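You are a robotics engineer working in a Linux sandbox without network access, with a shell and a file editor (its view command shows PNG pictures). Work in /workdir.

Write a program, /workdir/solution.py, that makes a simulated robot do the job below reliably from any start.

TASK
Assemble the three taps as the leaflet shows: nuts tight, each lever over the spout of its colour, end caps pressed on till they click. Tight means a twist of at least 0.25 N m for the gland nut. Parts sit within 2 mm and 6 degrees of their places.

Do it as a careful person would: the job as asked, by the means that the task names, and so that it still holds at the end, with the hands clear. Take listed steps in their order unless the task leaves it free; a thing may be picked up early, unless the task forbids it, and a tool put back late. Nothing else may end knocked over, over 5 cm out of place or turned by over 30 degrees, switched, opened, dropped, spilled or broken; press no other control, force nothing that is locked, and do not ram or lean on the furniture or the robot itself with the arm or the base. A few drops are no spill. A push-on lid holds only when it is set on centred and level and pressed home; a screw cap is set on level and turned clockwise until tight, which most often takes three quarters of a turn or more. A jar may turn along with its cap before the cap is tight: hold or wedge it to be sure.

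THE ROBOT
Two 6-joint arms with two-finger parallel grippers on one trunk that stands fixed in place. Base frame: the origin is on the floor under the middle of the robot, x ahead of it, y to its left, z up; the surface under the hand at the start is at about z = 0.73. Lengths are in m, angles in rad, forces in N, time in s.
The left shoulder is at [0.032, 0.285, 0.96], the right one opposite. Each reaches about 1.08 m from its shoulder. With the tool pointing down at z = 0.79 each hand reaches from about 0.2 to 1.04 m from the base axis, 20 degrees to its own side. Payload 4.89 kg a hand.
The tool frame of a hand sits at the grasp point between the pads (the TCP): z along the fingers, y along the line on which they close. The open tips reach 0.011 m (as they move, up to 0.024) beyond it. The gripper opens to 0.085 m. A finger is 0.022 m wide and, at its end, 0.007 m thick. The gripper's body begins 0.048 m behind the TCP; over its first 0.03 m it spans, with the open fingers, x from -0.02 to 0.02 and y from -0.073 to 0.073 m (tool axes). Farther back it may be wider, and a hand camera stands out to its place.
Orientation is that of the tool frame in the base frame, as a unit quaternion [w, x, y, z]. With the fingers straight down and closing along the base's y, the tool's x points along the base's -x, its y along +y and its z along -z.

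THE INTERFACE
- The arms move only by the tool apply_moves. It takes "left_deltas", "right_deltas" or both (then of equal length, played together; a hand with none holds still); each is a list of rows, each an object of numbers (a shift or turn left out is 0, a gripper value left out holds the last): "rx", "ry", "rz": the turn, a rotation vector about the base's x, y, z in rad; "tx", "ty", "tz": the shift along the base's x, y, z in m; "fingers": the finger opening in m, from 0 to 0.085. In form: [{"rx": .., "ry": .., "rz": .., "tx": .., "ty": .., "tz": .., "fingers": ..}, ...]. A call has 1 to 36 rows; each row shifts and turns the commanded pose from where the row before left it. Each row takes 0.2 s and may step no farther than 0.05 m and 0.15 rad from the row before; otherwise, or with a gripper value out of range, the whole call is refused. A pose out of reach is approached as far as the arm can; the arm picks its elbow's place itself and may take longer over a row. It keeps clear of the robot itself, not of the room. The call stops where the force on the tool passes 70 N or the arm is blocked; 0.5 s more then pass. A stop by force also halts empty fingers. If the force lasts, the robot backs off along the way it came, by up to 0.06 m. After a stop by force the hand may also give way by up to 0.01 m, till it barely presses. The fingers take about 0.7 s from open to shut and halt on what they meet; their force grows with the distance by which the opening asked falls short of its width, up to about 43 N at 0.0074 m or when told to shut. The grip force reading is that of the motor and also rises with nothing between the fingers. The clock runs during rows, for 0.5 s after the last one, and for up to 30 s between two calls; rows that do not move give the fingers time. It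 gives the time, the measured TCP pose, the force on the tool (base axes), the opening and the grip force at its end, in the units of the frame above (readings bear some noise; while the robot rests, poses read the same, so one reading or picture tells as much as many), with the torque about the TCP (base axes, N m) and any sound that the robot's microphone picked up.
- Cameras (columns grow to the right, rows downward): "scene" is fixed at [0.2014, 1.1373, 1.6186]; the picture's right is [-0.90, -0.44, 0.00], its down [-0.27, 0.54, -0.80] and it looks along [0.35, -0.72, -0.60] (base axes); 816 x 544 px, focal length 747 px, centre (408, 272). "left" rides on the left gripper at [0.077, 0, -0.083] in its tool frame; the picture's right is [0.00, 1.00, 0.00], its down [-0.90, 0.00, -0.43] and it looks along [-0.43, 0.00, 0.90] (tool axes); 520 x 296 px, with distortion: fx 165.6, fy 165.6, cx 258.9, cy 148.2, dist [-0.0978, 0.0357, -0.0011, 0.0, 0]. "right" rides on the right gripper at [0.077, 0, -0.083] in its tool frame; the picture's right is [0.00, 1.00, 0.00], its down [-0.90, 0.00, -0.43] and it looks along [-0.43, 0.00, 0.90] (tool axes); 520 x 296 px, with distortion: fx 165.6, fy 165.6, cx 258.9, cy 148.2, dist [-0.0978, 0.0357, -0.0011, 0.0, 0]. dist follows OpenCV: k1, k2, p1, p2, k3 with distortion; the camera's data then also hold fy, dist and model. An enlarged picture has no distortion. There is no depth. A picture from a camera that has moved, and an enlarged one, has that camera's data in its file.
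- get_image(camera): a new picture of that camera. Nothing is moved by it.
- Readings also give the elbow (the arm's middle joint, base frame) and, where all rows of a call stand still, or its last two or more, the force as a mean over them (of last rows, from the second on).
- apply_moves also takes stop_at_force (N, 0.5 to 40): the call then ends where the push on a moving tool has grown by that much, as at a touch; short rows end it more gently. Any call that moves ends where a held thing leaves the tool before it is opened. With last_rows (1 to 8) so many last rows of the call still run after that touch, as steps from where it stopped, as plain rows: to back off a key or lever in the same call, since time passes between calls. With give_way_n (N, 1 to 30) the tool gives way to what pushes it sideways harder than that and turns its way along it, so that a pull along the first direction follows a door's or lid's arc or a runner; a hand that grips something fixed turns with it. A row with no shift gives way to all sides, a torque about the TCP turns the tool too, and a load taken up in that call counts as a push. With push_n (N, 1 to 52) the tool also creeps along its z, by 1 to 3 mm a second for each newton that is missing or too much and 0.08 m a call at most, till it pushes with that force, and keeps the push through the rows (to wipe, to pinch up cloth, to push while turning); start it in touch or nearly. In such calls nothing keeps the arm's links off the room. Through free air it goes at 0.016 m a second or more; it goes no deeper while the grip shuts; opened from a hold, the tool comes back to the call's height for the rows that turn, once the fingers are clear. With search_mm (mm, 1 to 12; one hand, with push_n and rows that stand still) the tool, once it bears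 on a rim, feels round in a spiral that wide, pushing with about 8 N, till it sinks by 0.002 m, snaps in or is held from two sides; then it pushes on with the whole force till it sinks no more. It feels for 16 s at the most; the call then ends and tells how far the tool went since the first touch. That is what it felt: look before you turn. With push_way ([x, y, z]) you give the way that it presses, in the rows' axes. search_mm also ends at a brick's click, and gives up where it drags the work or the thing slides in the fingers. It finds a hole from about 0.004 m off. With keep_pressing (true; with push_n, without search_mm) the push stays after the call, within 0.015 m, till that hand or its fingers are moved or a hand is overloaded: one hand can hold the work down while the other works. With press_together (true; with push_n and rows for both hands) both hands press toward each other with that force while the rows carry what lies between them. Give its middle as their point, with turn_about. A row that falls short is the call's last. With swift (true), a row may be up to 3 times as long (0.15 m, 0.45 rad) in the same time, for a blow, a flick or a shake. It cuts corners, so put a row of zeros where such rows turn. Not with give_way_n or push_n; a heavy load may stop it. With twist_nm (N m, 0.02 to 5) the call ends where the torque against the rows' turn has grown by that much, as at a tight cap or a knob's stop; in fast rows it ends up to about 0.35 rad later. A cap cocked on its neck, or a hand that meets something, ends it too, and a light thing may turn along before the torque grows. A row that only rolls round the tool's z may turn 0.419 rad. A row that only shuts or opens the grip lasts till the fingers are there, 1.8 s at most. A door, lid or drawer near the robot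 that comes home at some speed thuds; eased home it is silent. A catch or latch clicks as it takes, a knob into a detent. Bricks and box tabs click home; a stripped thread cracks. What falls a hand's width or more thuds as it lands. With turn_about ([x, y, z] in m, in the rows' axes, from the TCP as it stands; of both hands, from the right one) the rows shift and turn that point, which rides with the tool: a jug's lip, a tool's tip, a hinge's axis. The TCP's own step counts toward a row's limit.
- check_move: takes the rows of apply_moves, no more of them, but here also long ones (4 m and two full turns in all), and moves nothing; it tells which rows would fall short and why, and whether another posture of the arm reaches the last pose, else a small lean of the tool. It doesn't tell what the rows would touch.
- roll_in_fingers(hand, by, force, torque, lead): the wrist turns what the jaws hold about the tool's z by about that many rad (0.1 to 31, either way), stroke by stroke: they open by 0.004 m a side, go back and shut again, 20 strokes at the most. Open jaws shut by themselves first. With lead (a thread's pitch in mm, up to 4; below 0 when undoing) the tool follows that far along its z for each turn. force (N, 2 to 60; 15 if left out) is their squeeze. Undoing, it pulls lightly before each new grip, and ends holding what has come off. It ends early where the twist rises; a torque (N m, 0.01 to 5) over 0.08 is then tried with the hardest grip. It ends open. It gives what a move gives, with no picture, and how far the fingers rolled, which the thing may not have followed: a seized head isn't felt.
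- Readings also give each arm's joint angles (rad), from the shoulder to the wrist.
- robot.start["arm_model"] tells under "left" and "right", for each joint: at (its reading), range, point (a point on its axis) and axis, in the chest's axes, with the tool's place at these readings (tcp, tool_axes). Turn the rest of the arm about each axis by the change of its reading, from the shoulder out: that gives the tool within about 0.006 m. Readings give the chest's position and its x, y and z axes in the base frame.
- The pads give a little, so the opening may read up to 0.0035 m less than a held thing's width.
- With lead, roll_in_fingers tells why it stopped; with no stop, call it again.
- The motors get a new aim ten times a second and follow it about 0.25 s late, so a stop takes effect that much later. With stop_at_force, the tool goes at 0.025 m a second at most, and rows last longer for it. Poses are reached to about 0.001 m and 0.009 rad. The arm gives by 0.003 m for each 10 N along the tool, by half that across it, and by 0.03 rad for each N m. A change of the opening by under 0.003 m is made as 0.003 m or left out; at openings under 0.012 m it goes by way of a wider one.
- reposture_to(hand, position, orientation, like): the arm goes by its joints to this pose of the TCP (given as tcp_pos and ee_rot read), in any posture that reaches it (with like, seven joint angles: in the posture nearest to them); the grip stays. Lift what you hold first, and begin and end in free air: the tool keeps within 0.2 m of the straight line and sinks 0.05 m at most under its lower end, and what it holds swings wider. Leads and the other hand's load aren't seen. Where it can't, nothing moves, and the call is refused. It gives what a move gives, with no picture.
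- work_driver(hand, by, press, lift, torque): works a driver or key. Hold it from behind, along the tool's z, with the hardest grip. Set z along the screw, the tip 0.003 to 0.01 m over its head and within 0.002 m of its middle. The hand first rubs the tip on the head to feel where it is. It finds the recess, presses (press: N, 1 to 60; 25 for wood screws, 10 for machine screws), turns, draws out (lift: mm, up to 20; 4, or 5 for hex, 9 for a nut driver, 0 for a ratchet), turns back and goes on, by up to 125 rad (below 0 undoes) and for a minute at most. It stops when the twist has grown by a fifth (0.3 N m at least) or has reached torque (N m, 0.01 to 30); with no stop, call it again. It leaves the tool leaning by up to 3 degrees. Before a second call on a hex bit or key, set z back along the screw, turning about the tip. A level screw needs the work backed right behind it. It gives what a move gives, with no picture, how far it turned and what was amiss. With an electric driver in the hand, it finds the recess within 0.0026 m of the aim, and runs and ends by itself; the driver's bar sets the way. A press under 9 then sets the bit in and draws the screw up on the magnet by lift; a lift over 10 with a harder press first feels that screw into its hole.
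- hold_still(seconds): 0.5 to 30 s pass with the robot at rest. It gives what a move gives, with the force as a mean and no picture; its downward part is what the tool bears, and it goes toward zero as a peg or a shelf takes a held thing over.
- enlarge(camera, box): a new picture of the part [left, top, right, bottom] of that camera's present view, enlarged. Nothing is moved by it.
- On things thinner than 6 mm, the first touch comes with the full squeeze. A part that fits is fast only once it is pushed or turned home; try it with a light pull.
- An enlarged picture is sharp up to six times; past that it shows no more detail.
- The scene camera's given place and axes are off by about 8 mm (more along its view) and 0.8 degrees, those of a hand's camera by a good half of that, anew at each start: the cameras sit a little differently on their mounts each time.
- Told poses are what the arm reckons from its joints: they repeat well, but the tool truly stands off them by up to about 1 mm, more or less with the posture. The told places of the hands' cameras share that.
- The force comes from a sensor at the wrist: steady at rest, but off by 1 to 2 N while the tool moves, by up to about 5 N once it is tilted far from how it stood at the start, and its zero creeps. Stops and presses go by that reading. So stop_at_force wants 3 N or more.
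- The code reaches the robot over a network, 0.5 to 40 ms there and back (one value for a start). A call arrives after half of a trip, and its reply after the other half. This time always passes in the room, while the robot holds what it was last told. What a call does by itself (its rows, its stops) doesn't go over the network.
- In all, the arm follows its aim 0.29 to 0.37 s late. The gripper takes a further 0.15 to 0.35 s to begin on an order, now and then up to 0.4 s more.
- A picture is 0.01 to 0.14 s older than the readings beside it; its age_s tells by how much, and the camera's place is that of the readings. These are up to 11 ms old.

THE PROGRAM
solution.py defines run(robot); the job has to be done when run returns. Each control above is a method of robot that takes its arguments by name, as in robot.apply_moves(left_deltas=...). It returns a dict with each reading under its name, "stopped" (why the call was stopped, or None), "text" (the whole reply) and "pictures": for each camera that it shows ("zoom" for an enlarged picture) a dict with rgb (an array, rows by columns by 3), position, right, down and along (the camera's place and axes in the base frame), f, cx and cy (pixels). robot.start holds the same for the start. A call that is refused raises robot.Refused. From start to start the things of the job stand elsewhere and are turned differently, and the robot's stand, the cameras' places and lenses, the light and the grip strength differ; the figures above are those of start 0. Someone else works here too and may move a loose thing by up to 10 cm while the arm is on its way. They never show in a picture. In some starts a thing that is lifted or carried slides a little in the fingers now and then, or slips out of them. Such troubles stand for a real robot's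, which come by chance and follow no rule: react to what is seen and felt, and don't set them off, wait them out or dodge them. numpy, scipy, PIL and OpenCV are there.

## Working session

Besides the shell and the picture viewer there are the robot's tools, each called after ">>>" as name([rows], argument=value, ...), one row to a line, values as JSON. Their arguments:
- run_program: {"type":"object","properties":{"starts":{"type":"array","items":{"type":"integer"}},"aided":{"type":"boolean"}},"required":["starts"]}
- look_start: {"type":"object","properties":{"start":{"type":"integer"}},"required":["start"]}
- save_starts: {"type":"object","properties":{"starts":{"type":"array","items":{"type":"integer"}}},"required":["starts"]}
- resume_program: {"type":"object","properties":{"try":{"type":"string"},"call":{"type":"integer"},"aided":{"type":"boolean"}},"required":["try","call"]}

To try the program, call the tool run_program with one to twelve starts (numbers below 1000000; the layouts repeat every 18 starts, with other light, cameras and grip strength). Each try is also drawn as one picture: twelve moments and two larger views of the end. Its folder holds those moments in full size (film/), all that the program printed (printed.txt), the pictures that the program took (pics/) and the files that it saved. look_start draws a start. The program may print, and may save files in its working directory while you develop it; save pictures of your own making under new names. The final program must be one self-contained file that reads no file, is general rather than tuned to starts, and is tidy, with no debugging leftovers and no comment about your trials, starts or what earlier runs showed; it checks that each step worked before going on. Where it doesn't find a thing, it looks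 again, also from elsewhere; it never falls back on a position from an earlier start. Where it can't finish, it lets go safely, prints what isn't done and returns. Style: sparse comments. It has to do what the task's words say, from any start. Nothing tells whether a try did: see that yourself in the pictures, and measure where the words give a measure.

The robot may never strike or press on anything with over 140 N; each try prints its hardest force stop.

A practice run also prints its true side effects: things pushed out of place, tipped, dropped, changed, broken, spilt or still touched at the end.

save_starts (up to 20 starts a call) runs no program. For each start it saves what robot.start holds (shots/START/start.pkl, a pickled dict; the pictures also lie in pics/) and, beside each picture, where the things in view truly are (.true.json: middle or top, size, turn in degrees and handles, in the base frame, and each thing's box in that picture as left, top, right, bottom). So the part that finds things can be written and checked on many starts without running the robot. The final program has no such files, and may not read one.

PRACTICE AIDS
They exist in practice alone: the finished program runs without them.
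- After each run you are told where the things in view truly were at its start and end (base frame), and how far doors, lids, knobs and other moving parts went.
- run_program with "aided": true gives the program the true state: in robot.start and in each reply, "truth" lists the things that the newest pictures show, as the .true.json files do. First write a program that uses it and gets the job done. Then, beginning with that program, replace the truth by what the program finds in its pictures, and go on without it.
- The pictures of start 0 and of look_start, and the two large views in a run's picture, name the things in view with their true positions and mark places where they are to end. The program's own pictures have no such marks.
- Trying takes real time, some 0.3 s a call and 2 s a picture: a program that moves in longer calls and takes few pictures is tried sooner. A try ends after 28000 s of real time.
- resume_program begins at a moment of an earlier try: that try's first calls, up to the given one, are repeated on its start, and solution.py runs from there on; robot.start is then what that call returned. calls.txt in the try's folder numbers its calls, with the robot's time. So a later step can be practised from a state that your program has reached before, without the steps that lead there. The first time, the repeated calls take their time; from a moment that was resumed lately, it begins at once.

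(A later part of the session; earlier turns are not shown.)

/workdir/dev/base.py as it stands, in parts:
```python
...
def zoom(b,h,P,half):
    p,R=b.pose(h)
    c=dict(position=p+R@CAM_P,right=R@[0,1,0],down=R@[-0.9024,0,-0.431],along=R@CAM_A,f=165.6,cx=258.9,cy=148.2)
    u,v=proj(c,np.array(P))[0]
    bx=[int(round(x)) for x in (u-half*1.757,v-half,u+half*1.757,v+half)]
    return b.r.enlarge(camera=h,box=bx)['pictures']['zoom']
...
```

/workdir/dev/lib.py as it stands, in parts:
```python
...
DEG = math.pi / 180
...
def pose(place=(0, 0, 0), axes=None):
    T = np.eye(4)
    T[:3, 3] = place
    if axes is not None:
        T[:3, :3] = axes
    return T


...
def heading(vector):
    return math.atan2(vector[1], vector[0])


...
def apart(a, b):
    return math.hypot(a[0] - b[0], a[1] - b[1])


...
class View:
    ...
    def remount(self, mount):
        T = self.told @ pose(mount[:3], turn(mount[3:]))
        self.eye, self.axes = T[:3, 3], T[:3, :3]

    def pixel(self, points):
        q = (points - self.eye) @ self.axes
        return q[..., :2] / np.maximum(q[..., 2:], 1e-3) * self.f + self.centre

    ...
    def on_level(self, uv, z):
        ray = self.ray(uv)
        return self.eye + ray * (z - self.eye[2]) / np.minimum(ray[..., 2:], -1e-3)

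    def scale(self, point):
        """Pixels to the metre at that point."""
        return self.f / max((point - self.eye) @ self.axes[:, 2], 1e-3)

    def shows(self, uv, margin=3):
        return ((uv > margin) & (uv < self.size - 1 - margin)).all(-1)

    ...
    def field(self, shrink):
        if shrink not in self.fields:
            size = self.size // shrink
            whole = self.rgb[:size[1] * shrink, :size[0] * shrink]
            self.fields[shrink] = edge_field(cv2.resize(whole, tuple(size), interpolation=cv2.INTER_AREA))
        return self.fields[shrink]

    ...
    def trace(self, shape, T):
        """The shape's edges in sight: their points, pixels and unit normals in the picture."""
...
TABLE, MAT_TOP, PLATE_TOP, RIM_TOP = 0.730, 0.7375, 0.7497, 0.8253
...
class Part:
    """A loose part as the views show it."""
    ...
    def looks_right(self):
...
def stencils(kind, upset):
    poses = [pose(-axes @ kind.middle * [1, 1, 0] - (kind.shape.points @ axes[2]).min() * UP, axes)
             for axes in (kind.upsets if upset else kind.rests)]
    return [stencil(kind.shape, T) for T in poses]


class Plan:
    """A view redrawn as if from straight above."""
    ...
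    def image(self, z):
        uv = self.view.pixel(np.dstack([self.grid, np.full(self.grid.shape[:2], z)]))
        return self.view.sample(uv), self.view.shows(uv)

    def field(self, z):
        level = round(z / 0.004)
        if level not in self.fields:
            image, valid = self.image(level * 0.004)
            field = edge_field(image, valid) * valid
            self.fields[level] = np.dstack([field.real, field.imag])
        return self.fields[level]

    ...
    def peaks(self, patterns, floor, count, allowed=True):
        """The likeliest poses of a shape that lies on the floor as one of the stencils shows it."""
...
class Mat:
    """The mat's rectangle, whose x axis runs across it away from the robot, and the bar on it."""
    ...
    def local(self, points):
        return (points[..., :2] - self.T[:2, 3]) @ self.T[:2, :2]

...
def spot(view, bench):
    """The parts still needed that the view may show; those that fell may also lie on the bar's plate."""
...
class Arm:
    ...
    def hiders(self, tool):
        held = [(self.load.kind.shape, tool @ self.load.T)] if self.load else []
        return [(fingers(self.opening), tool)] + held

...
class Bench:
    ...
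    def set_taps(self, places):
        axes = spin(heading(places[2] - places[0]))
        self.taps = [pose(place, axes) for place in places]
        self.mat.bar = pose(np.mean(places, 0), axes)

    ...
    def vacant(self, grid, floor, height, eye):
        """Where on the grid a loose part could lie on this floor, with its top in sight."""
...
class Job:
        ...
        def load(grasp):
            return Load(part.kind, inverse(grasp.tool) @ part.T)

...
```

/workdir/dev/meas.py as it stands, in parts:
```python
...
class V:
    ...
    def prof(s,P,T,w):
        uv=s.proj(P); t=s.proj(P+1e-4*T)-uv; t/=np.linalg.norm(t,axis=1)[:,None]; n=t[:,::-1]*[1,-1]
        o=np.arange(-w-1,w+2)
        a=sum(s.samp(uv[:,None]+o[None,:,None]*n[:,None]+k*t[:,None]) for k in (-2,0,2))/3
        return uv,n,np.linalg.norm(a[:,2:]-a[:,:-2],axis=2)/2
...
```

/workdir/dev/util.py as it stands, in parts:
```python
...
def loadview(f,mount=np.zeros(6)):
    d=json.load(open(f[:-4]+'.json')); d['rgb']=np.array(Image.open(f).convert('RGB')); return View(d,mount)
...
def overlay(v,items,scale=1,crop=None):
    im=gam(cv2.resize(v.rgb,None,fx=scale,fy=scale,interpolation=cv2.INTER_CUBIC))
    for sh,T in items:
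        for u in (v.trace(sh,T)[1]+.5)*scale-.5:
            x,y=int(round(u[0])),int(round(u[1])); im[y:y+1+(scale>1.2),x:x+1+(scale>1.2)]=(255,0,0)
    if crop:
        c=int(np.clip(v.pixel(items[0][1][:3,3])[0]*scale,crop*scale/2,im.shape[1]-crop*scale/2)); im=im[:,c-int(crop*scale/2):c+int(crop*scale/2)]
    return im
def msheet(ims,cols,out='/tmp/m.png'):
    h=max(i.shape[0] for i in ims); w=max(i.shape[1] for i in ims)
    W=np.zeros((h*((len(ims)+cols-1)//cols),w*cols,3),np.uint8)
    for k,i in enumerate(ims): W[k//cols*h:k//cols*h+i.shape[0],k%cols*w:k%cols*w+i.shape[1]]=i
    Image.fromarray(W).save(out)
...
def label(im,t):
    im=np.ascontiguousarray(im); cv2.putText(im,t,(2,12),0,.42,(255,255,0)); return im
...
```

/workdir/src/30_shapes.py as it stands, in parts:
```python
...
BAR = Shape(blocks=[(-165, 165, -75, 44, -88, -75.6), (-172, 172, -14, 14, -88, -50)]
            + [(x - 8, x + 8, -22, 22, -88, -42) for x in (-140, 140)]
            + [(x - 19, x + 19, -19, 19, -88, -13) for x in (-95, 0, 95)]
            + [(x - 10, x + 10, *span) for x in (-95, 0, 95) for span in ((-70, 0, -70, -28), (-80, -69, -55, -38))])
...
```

View /tmp/m.png

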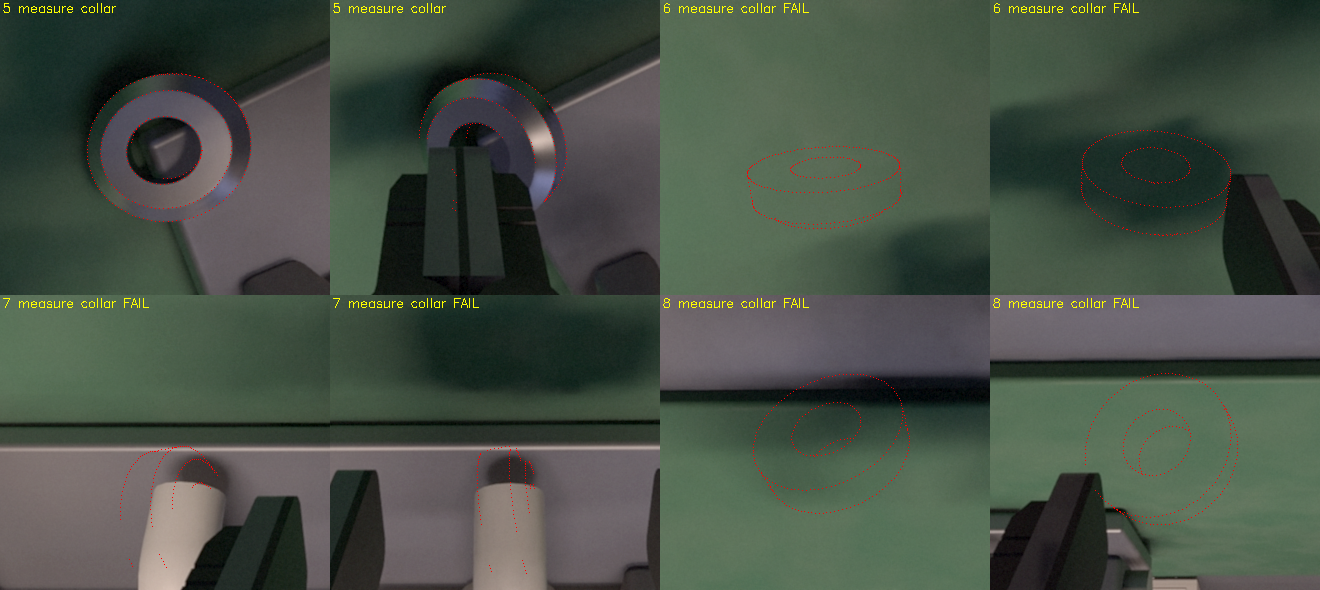

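```bash
cd /workdir; cat > dev/case.py <<'EOF'
"""helpers: rebuild a bench and the wide views of a traced run"""
import sys,re; sys.path.insert(0,'/workdir/dev')
from util import *
num=lambda s:np.array([float(x)*1e-3 for x in s.split()])
def pp(p): return '%s %s tilt%.0f ax%.0f s%.2f w%.2f sh%.2f' % (p.kind.name, (p.middle * 1000).round(), p.tilt / DEG, heading(p.T[:3, 2]) / DEG, p.score, p.warmth, p.shade)
class Case:
    def __init__(s,run,stages,fallen):
        s.dir=glob.glob(f'/workdir/runs/{run}*')[0]; tr=open(s.dir+'/trace.txt').read(); s.tr=tr
        m=re.findall(r'mat \[(.*?)\] \[(.*?)\] leaflet \[(.*?)\]',tr)[-1]
        mat = Mat(np.array([[0, 0], [1, 1], [0, 1.]])); mat.T = pose([*num(m[0]), MAT_TOP]); mat.half = num(m[1]) / 2
        b=s.bench=Bench(mat); b.leaflet_span=tuple(num(m[2])); b.stages=stages; b.fallen=set(fallen)
        s.mounts={side:num(a) for side,a in re.findall(r'calibrated (\w+) \[(.*?)\]',tr)}
        tp=re.findall(r"colours .* taps \[(.*?)\]",tr)[0]
        if 'slid bar' in tr: tp=re.findall(r'calibrated left \[.*?\] \[(.*?)\]',tr)[-1]
        b.set_taps(num(tp).reshape(3,3))
        s.calls={int(l.split()[0]):(float(l.split()[1]),l) for l in open(s.dir+'/calls.txt') if l[0].isdigit()}
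    def views(s,t0,t1,point=None,margin=25):
        out=[]
        for f in sorted(glob.glob(s.dir+'/pics/*zoom.png'),key=lambda f:int(f.split('/')[-1].split('_')[0])):
            n=int(f.split('/')[-1].split('_')[0])
            if n not in s.calls or not t0<=s.calls[n][0]<=t1: continue
            d=json.load(open(f[:-4]+'.json'))
            if d['position'][2]<1.04: continue
            side='right' if 'right' in s.calls[n][1] else 'left'
            v=loadview(f,s.mounts.get(side,np.zeros(6))); v.n=n; v.t=s.calls[n][0]; v.hiders.append((BAR,s.bench.bar))
            if point is None or v.shows(v.pixel(np.array(point)),margin): out.append(v)
        return out
def crops(vs,P,r=0.05,items=(),size=220):
    ims=[]; P=np.array(P)
    for v in vs:
        uv=v.pixel(P); h=int(r*v.scale(P))
        o=overlay(v,list(items),2)
        ims.append(label(cv2.resize(cv2.getRectSubPix(o,(4*h,4*h),tuple(map(float,uv*2))),(size,size),interpolation=cv2.INTER_AREA),'%d t%.0f'%(v.n,v.t)))
    return ims
EOF
grep -m3 enlarge runs/044_start322/calls.txt; python3 - <<'EOF'
import sys; sys.path.insert(0,'/workdir/dev')
from case import *
c=Case('044_start322',[4,4,3],[COLLARS]); P=[.742,.042,.756]
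ims=crops(c.views(1495,1800,P)[:6],P)
c=Case('044_start323',[2,2,1],[RINGS]); P=[1.003,.216,.734]
ims+=crops(c.views(595,900,P)[:6],P,0.08)
c=Case('044_start325',[1,1,0],[CARTRIDGES]); P=[.905,.103,.757]
ims+=crops(c.views(313,900,P)[:12],P,0.07)
msheet(ims,6)
EOF
```

```text
4 7.0 s enlarge
6 9.1 s enlarge
8 10.8 s enlarge
```

View /tmp/m.png

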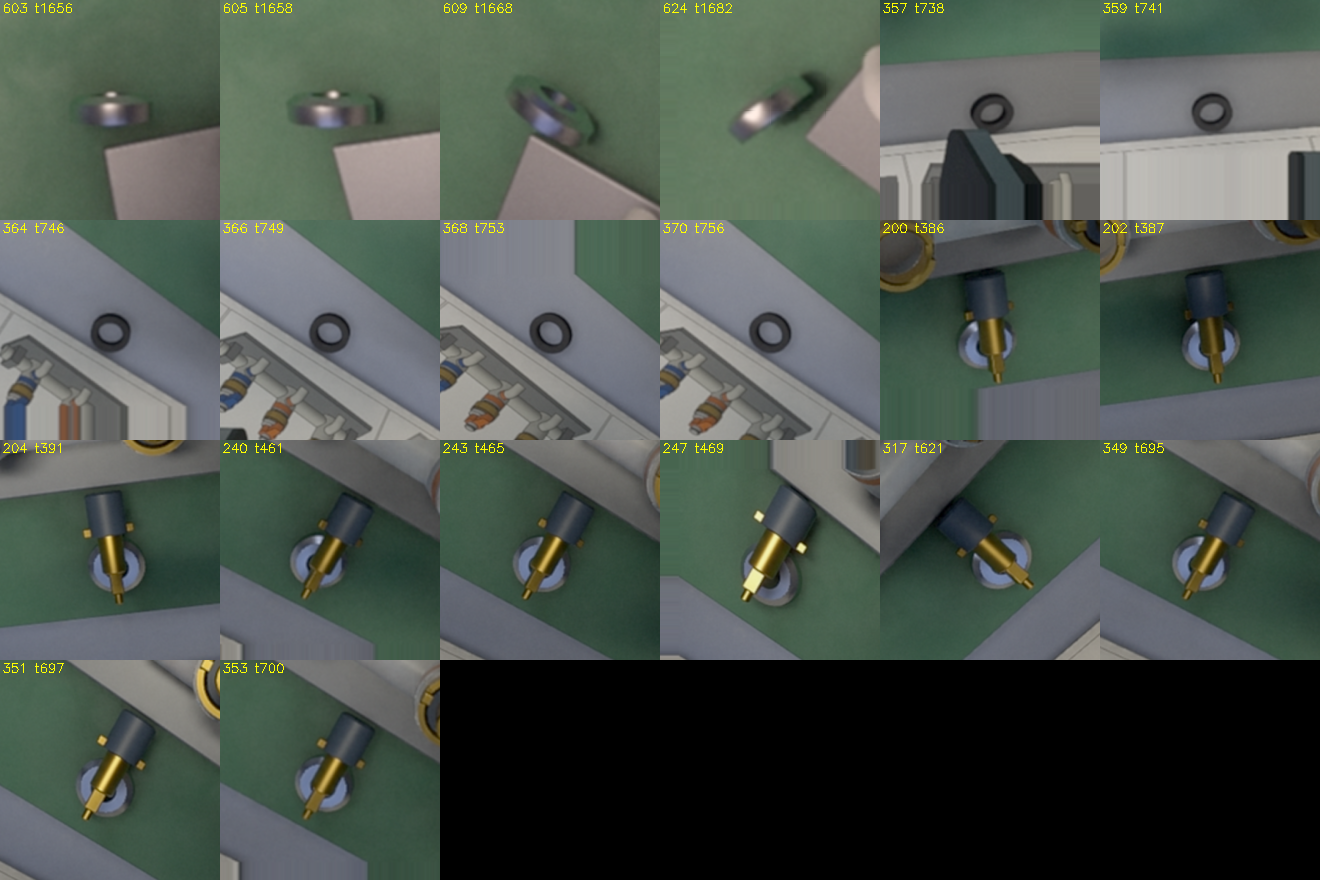

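```bash
cd /workdir; awk '$1>=313 && $1<=600' runs/044_start325/trace.txt | grep -v "^ *[0-9]* \{6\}\(sealing\|lever\|end cap\|gland\)" | cut -c1-150 | head -40; ls runs/044_start322/pics | wc -l; python3 - <<'EOF'
import sys; sys.path.insert(0,'/workdir/dev')
from case import *
c=Case('044_start325',[1,1,0],[CARTRIDGES]); P=np.array([.905,.103,.757])
for v in c.views(313,900,P)[:6]:
    plan=Plan(v); floor=MAT_TOP-.002; kind=CARTRIDGES
    allowed=c.bench.vacant(plan.grid,floor,kind.height,v.eye)
    for pk in plan.peaks(stencils(kind,False),floor,8,allowed):
        p=Part(kind,pk,[v])
        if apart(p.middle,P)<0.03: print(v.n,'peak',pp(p),p.looks_right())
    for p in spot(v,c.bench):
        if apart(p.middle,P)<0.03: print(v.n,'  spot',pp(p))
c=Case('044_start322',[4,4,3],[COLLARS]); P=np.array([.742,.042,.756])
for v in c.views(1495,1800,P):
    for p in spot(v,c.bench):
        if p.kind is COLLARS: print(v.n,'  spot',pp(p),'<<<' if apart(p.middle,P)<0.02 else '')
EOF
```

```text
   313     {'fingers': 0.0} z 857.6 F [ 0.4 -0.1 -0.1] o 0.0 g 20 
   313 DROPPED cartridge [858.8  49.  912.7]
   313 TROUBLE Trouble('the left arm was stopped: practice drop') 
   315     {'seconds': 1} z 857.7 F [ 0.3 -0.1 -0.1] o 0.0 g 20 
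   316     {'fingers': 0.0288} z 857.7 F [0.4 0.  0. ] o 28.8 g 0 
   318   unloaded [858.8  49.  912.8]
   321   seated FAIL 2 off [-0.9 -0.5 23.6] rot [ 0.2 -0.5 -0.5] s0.09 through -9.00
   321 SEARCH [858.8  49.  912.8] 0
   329 parts: 16 mat [787.4 140. ] [349.5 921.3] leaflet [-170.  300.]
   329      collar [857.4 -82.6 742.7] tilt0 yaw0 s1.07 w-0.10 sh1.30
   329      collar [ 945.  -301.   743.1] tilt0 yaw0 s0.89 w-0.17 sh2.01
   329      collar [921.4 103.9 742.7] tilt0 yaw0 s0.74 w-0.15 sh1.79
   329 MOUNT cartridge 2  real 1451 cpu 196
   329 TROUBLE Missing('no further cartridge is to be seen') 
   362   seated FAIL 2 off [-0.5  0.6 14.8] rot [-1.6 -0.9  0.6] s0.10 through -9.00
   362 SURVEY 1
   427 parts: 16 mat [786.5 140. ] [350.5 922.1] leaflet [-150.  320.]
   427      cartridge [ 612.4 -589.9  745.8] tilt92 yaw171 s0.60 w0.47 sh0.51
   427      collar [857.7 -82.8 742.9] tilt0 yaw0 s1.11 w-0.09 sh1.33
   427      collar [ 945.1 -301.2  743. ] tilt0 yaw0 s0.95 w-0.14 sh1.54
   427      collar [921.4 103.9 742.7] tilt0 yaw0 s0.74 w-0.15 sh1.79
   427 MOUNT cartridge 2  real 2596 cpu 506
   427 TROUBLE Missing('the cartridge cannot be taken where it lies', array([ 0.6, -0.6,  0.7])) 
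   427 SEARCH [ 612.4 -589.9  745.8] 2
   471 parts: 15 mat [786.5 140. ] [350.5 922.1] leaflet [-150.  320.]
   471      collar [857.7 -82.8 742.9] tilt0 yaw0 s1.11 w-0.09 sh1.33
   471      collar [ 945.1 -301.2  743. ] tilt0 yaw0 s0.95 w-0.14 sh1.54
   471      collar [921.4 103.9 742.7] tilt0 yaw0 s0.74 w-0.15 sh1.79
   471 MOUNT cartridge 2  real 2846 cpu 564
   471 TROUBLE Missing('no further cartridge is to be seen') 
   513   seated FAIL 2 off [-0.2  1.  14.3] rot [-1.4 -0.8 -4.9] s0.09 through -9.00
   513 SURVEY 2
   581 parts: 16 mat [786.4 141. ] [350.6 923.2] leaflet [-160.  310.]
   581      cartridge [882.4  76.1 750.3] tilt93 yaw-10 s0.62 w0.36 sh0.90
   581      collar [857.1 -82.8 743.1] tilt0 yaw0 s1.15 w0.04 sh1.98
   581      collar [ 945.  -301.1  742.8] tilt0 yaw-0 s0.98 w-0.16 sh1.65
   581      collar [921.4 103.9 742.7] tilt0 yaw0 s0.74 w-0.15 sh1.79
   581 MOUNT cartridge 2  real 4260 cpu 874
   581 TROUBLE Missing('the cartridge cannot be taken where it lies', array([0.9, 0.1, 0.8])) 
   581 SEARCH [882.4  76.1 750.3] 4
432
200 peak cartridge [884. 105. 747.] tilt92 ax0 s0.22 w0.38 sh0.83 False
202 peak cartridge [877. 103. 747.] tilt92 ax0 s0.26 w-0.18 sh0.70 False
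202 peak cartridge [910. 105. 747.] tilt92 ax0 s0.38 w0.40 sh1.61 True
204 peak cartridge [878.  98. 747.] tilt92 ax7 s0.39 w0.23 sh0.88 False
240 peak cartridge [877.  93. 747.] tilt92 ax0 s0.15 w0.25 sh0.52 False
240 peak cartridge [879. 108. 747.] tilt92 ax-8 s0.23 w0.22 sh1.04 False
243 peak cartridge [878. 114. 747.] tilt92 ax-8 s0.28 w-0.18 sh0.65 False
243 peak cartridge [878.  97. 747.] tilt92 ax-8 s0.31 w-0.16 sh0.56 False
243 peak cartridge [924. 114. 747.] tilt92 ax-158 s0.05 w0.47 sh1.25 True
247 peak cartridge [878.  97. 747.] tilt92 ax0 s0.49 w0.20 sh1.11 False
603   spot collar [857. 177. 768.] tilt90 ax-0 s0.73 w0.04 sh0.90 
609   spot collar [762.  59. 759.] tilt108 ax179 s0.80 w0.05 sh1.58 
609   spot collar [763. 159. 759.] tilt72 ax-1 s0.80 w0.04 sh1.44 
609   spot collar [750.  52. 758.] tilt71 ax-1 s0.76 w0.05 sh1.23 <<<
609   spot collar [788. 111. 770.] tilt92 ax89 s0.99 w0.06 sh0.69 
624   spot collar [856. 111. 755.] tilt0 ax104 s0.76 w0.04 sh0.85 
624   spot collar [869. 325. 769.] tilt89 ax1 s0.68 w0.05 sh1.38 
624   spot collar [810. 326. 770.] tilt91 ax178 s0.73 w0.06 sh1.46 
```

```bash
cd /workdir; ls runs/044_start322/pics | grep png | sed 's/_zoom.png//' | tr '\n' ' ' | cut -c1-1500; echo; cat runs/044_start322/pics/603_zoom.json; sed -n 600,606p runs/044_start322/calls.txt; head -3 runs/044_start322/calls.txt
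```

```text
000_left.png 000_right.png 000_scene.png 005 007 010 012 014 017 024 026 028 031 033 035 038 040 042 045 046 047 049 050 053 054 055 057 058 059 062 063 064 066 067 068 071 072 074 075 076 079 081 082 083 086 088 090 097 099 101 104 106 108 110 113 115 117 123 126 133 136 137 151 153 155 162 165 166 178 181 183 190 198 200 202 204 207 209 215 219 224 226 228 235 237 242 245 247 253 256 257 270 272 274 281 284 285 292 295 297 303 305 306 317 319 321 327 330 331 344 346 348 355 358 359 371 373 375 381 388 390 392 394 397 399 405 407 408 420 422 424 435 437 439 441 443 445 452 455 456 468 470 472 478 486 488 490 492 497 499 506 508 513 518 520 526 529 530 539 544 546 552 554 559 565 567 573 575 576 585 587 589 596 598 600 603 605 607 609 611 613 615 617 619 622 624 626 628 630 632 634 636 641 643 645 647 649 651 653 655 661 663 665 667 669 671 673 675 677 679 681 683 685 687 689 691 

{"position": [0.7119, 0.0443, 1.063], "right": [0.2042, 0.9789, 0.0011], "down": [0.8841, -0.185, 0.4291], "along": [0.4202, -0.0867, -0.9033], "f": 347.4, "cx": 257.4, "cy": 275.7, "age_s": 0.105}600 1653.8 s apply_moves
601 1653.8 s enlarge
602 1655.6 s apply_moves
603 1655.6 s enlarge
604 1657.5 s apply_moves
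605 1657.6 s enlarge
606 1661.1 s apply_moves
1 3.9 s apply_moves
2 5.2 s apply_moves
3 6.9 s apply_moves
```

```bash
cd /workdir; python3 - <<'EOF'
import re
s=open('dev/case.py').read()
a=s.index("        s.calls={"); b=s.index("def crops")
s=s[:a]+'''        s.times=[float(l.split()[1]) for l in open(s.dir+'/calls.txt') if l[0].isdigit() and 'enlarge' in l]
        s.files=sorted(glob.glob(s.dir+'/pics/*zoom.png'),key=lambda f:int(f.split('/')[-1].split('_')[0]))
    def views(s,t0,t1,point=None,margin=25,both=False):
        out=[]
        for t,f in zip(s.times,s.files):
            if not t0<=t<=t1: continue
            d=json.load(open(f[:-4]+'.json'))
            if d['position'][2]<1.04 or d['f']>800: continue
            v=loadview(f)
            side='right' if both and v.on_level(v.size/2,MAT_TOP)[1]<0 else 'left'
            v.mount=s.mounts.get(side,np.zeros(6)); v.remount(v.mount)
            v.n=int(f.split('/')[-1].split('_')[0]); v.t=t; v.hiders.append((BAR,s.bench.bar))
            if point is None or v.shows(v.pixel(np.array(point)),margin): out.append(v)
        return out
'''+s[b:]
open('dev/case.py','w').write(s)
EOF
cat > /tmp/gap.py <<'EOF'
import sys; sys.path.insert(0,'/workdir/dev')
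from case import *
for run in ['044_start%d'%k for k in range(320,332)]+['043_start%d'%k for k in (302,303,304,305,306,300)]:
    c=Case(run,[0,0,0],[]); b=c.bench
    vs=c.views(0,60,both=True); bins=np.arange(0,0.12,0.002); prof=np.zeros((len(vs),len(bins)+1))
    for k,v in enumerate(vs):
        plan=Plan(v); local=b.mat.local(plan.grid); x=local[...,0]-b.mat.half[0]
        ok=(local[...,1]>b.leaflet_span[0]+.02)&(local[...,1]<b.leaflet_span[1]-.02)&(x>0)&(x<.118)&plan.image(TABLE)[1]
        idx=np.digitize(x[ok],bins)
        n=np.bincount(idx,minlength=len(bins)+1); prof[k]=np.where(n>40,np.bincount(idx,plan.field(TABLE)[...,0][ok],len(bins)+1)/np.maximum(n,1),np.nan)
    with np.errstate(all='ignore'):
        import warnings; warnings.simplefilter('ignore'); m=np.nan_to_num(np.nanmedian(prof,0))
    print(run[-3:],int(run[-3:])%18,len(vs),''.join(str(int(np.clip(x*10,0,9))) if x>0.1 else '.' for x in m[1:]))
EOF
python3 /tmp/gap.py
```

```text
320 14 15 68741............12566887345322111431.......................
321 15 18 88632111122.1111123566787542312321..........................
322 16 15 26765421..111223456666553223222311..........................
323 17 15 212222111222211..11111111...11234456666543232233211.........
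324 0 15 798642...1....112356787665443235432.........................
325 1 15 26886432.............13677886544422211.21...................
326 2 15 987412233455776444222552..................11.........151742.
327 3 15 78732111223445555655322233211...................11....13334.
328 4 15 4566543322222245678853453322211..........................1..
329 5 15 .5998421.......1112344667776654432223221....................
330 6 15 .2158532.1................1235667874356311...1..............
331 7 15 5775321...13456887345432222231..............................
302 14 15 78863.....11.....136677874355332222431......................
303 15 15 8985212113222112223356778543333332..........................
304 16 15 577532...112223466766654323222221...........................
305 17 15 33222211111111.............111224467666554322233311.........
306 0 15 89862..1121111112467776654433333412.........................
300 12 15 675311222111111123234556655444443211........................
```

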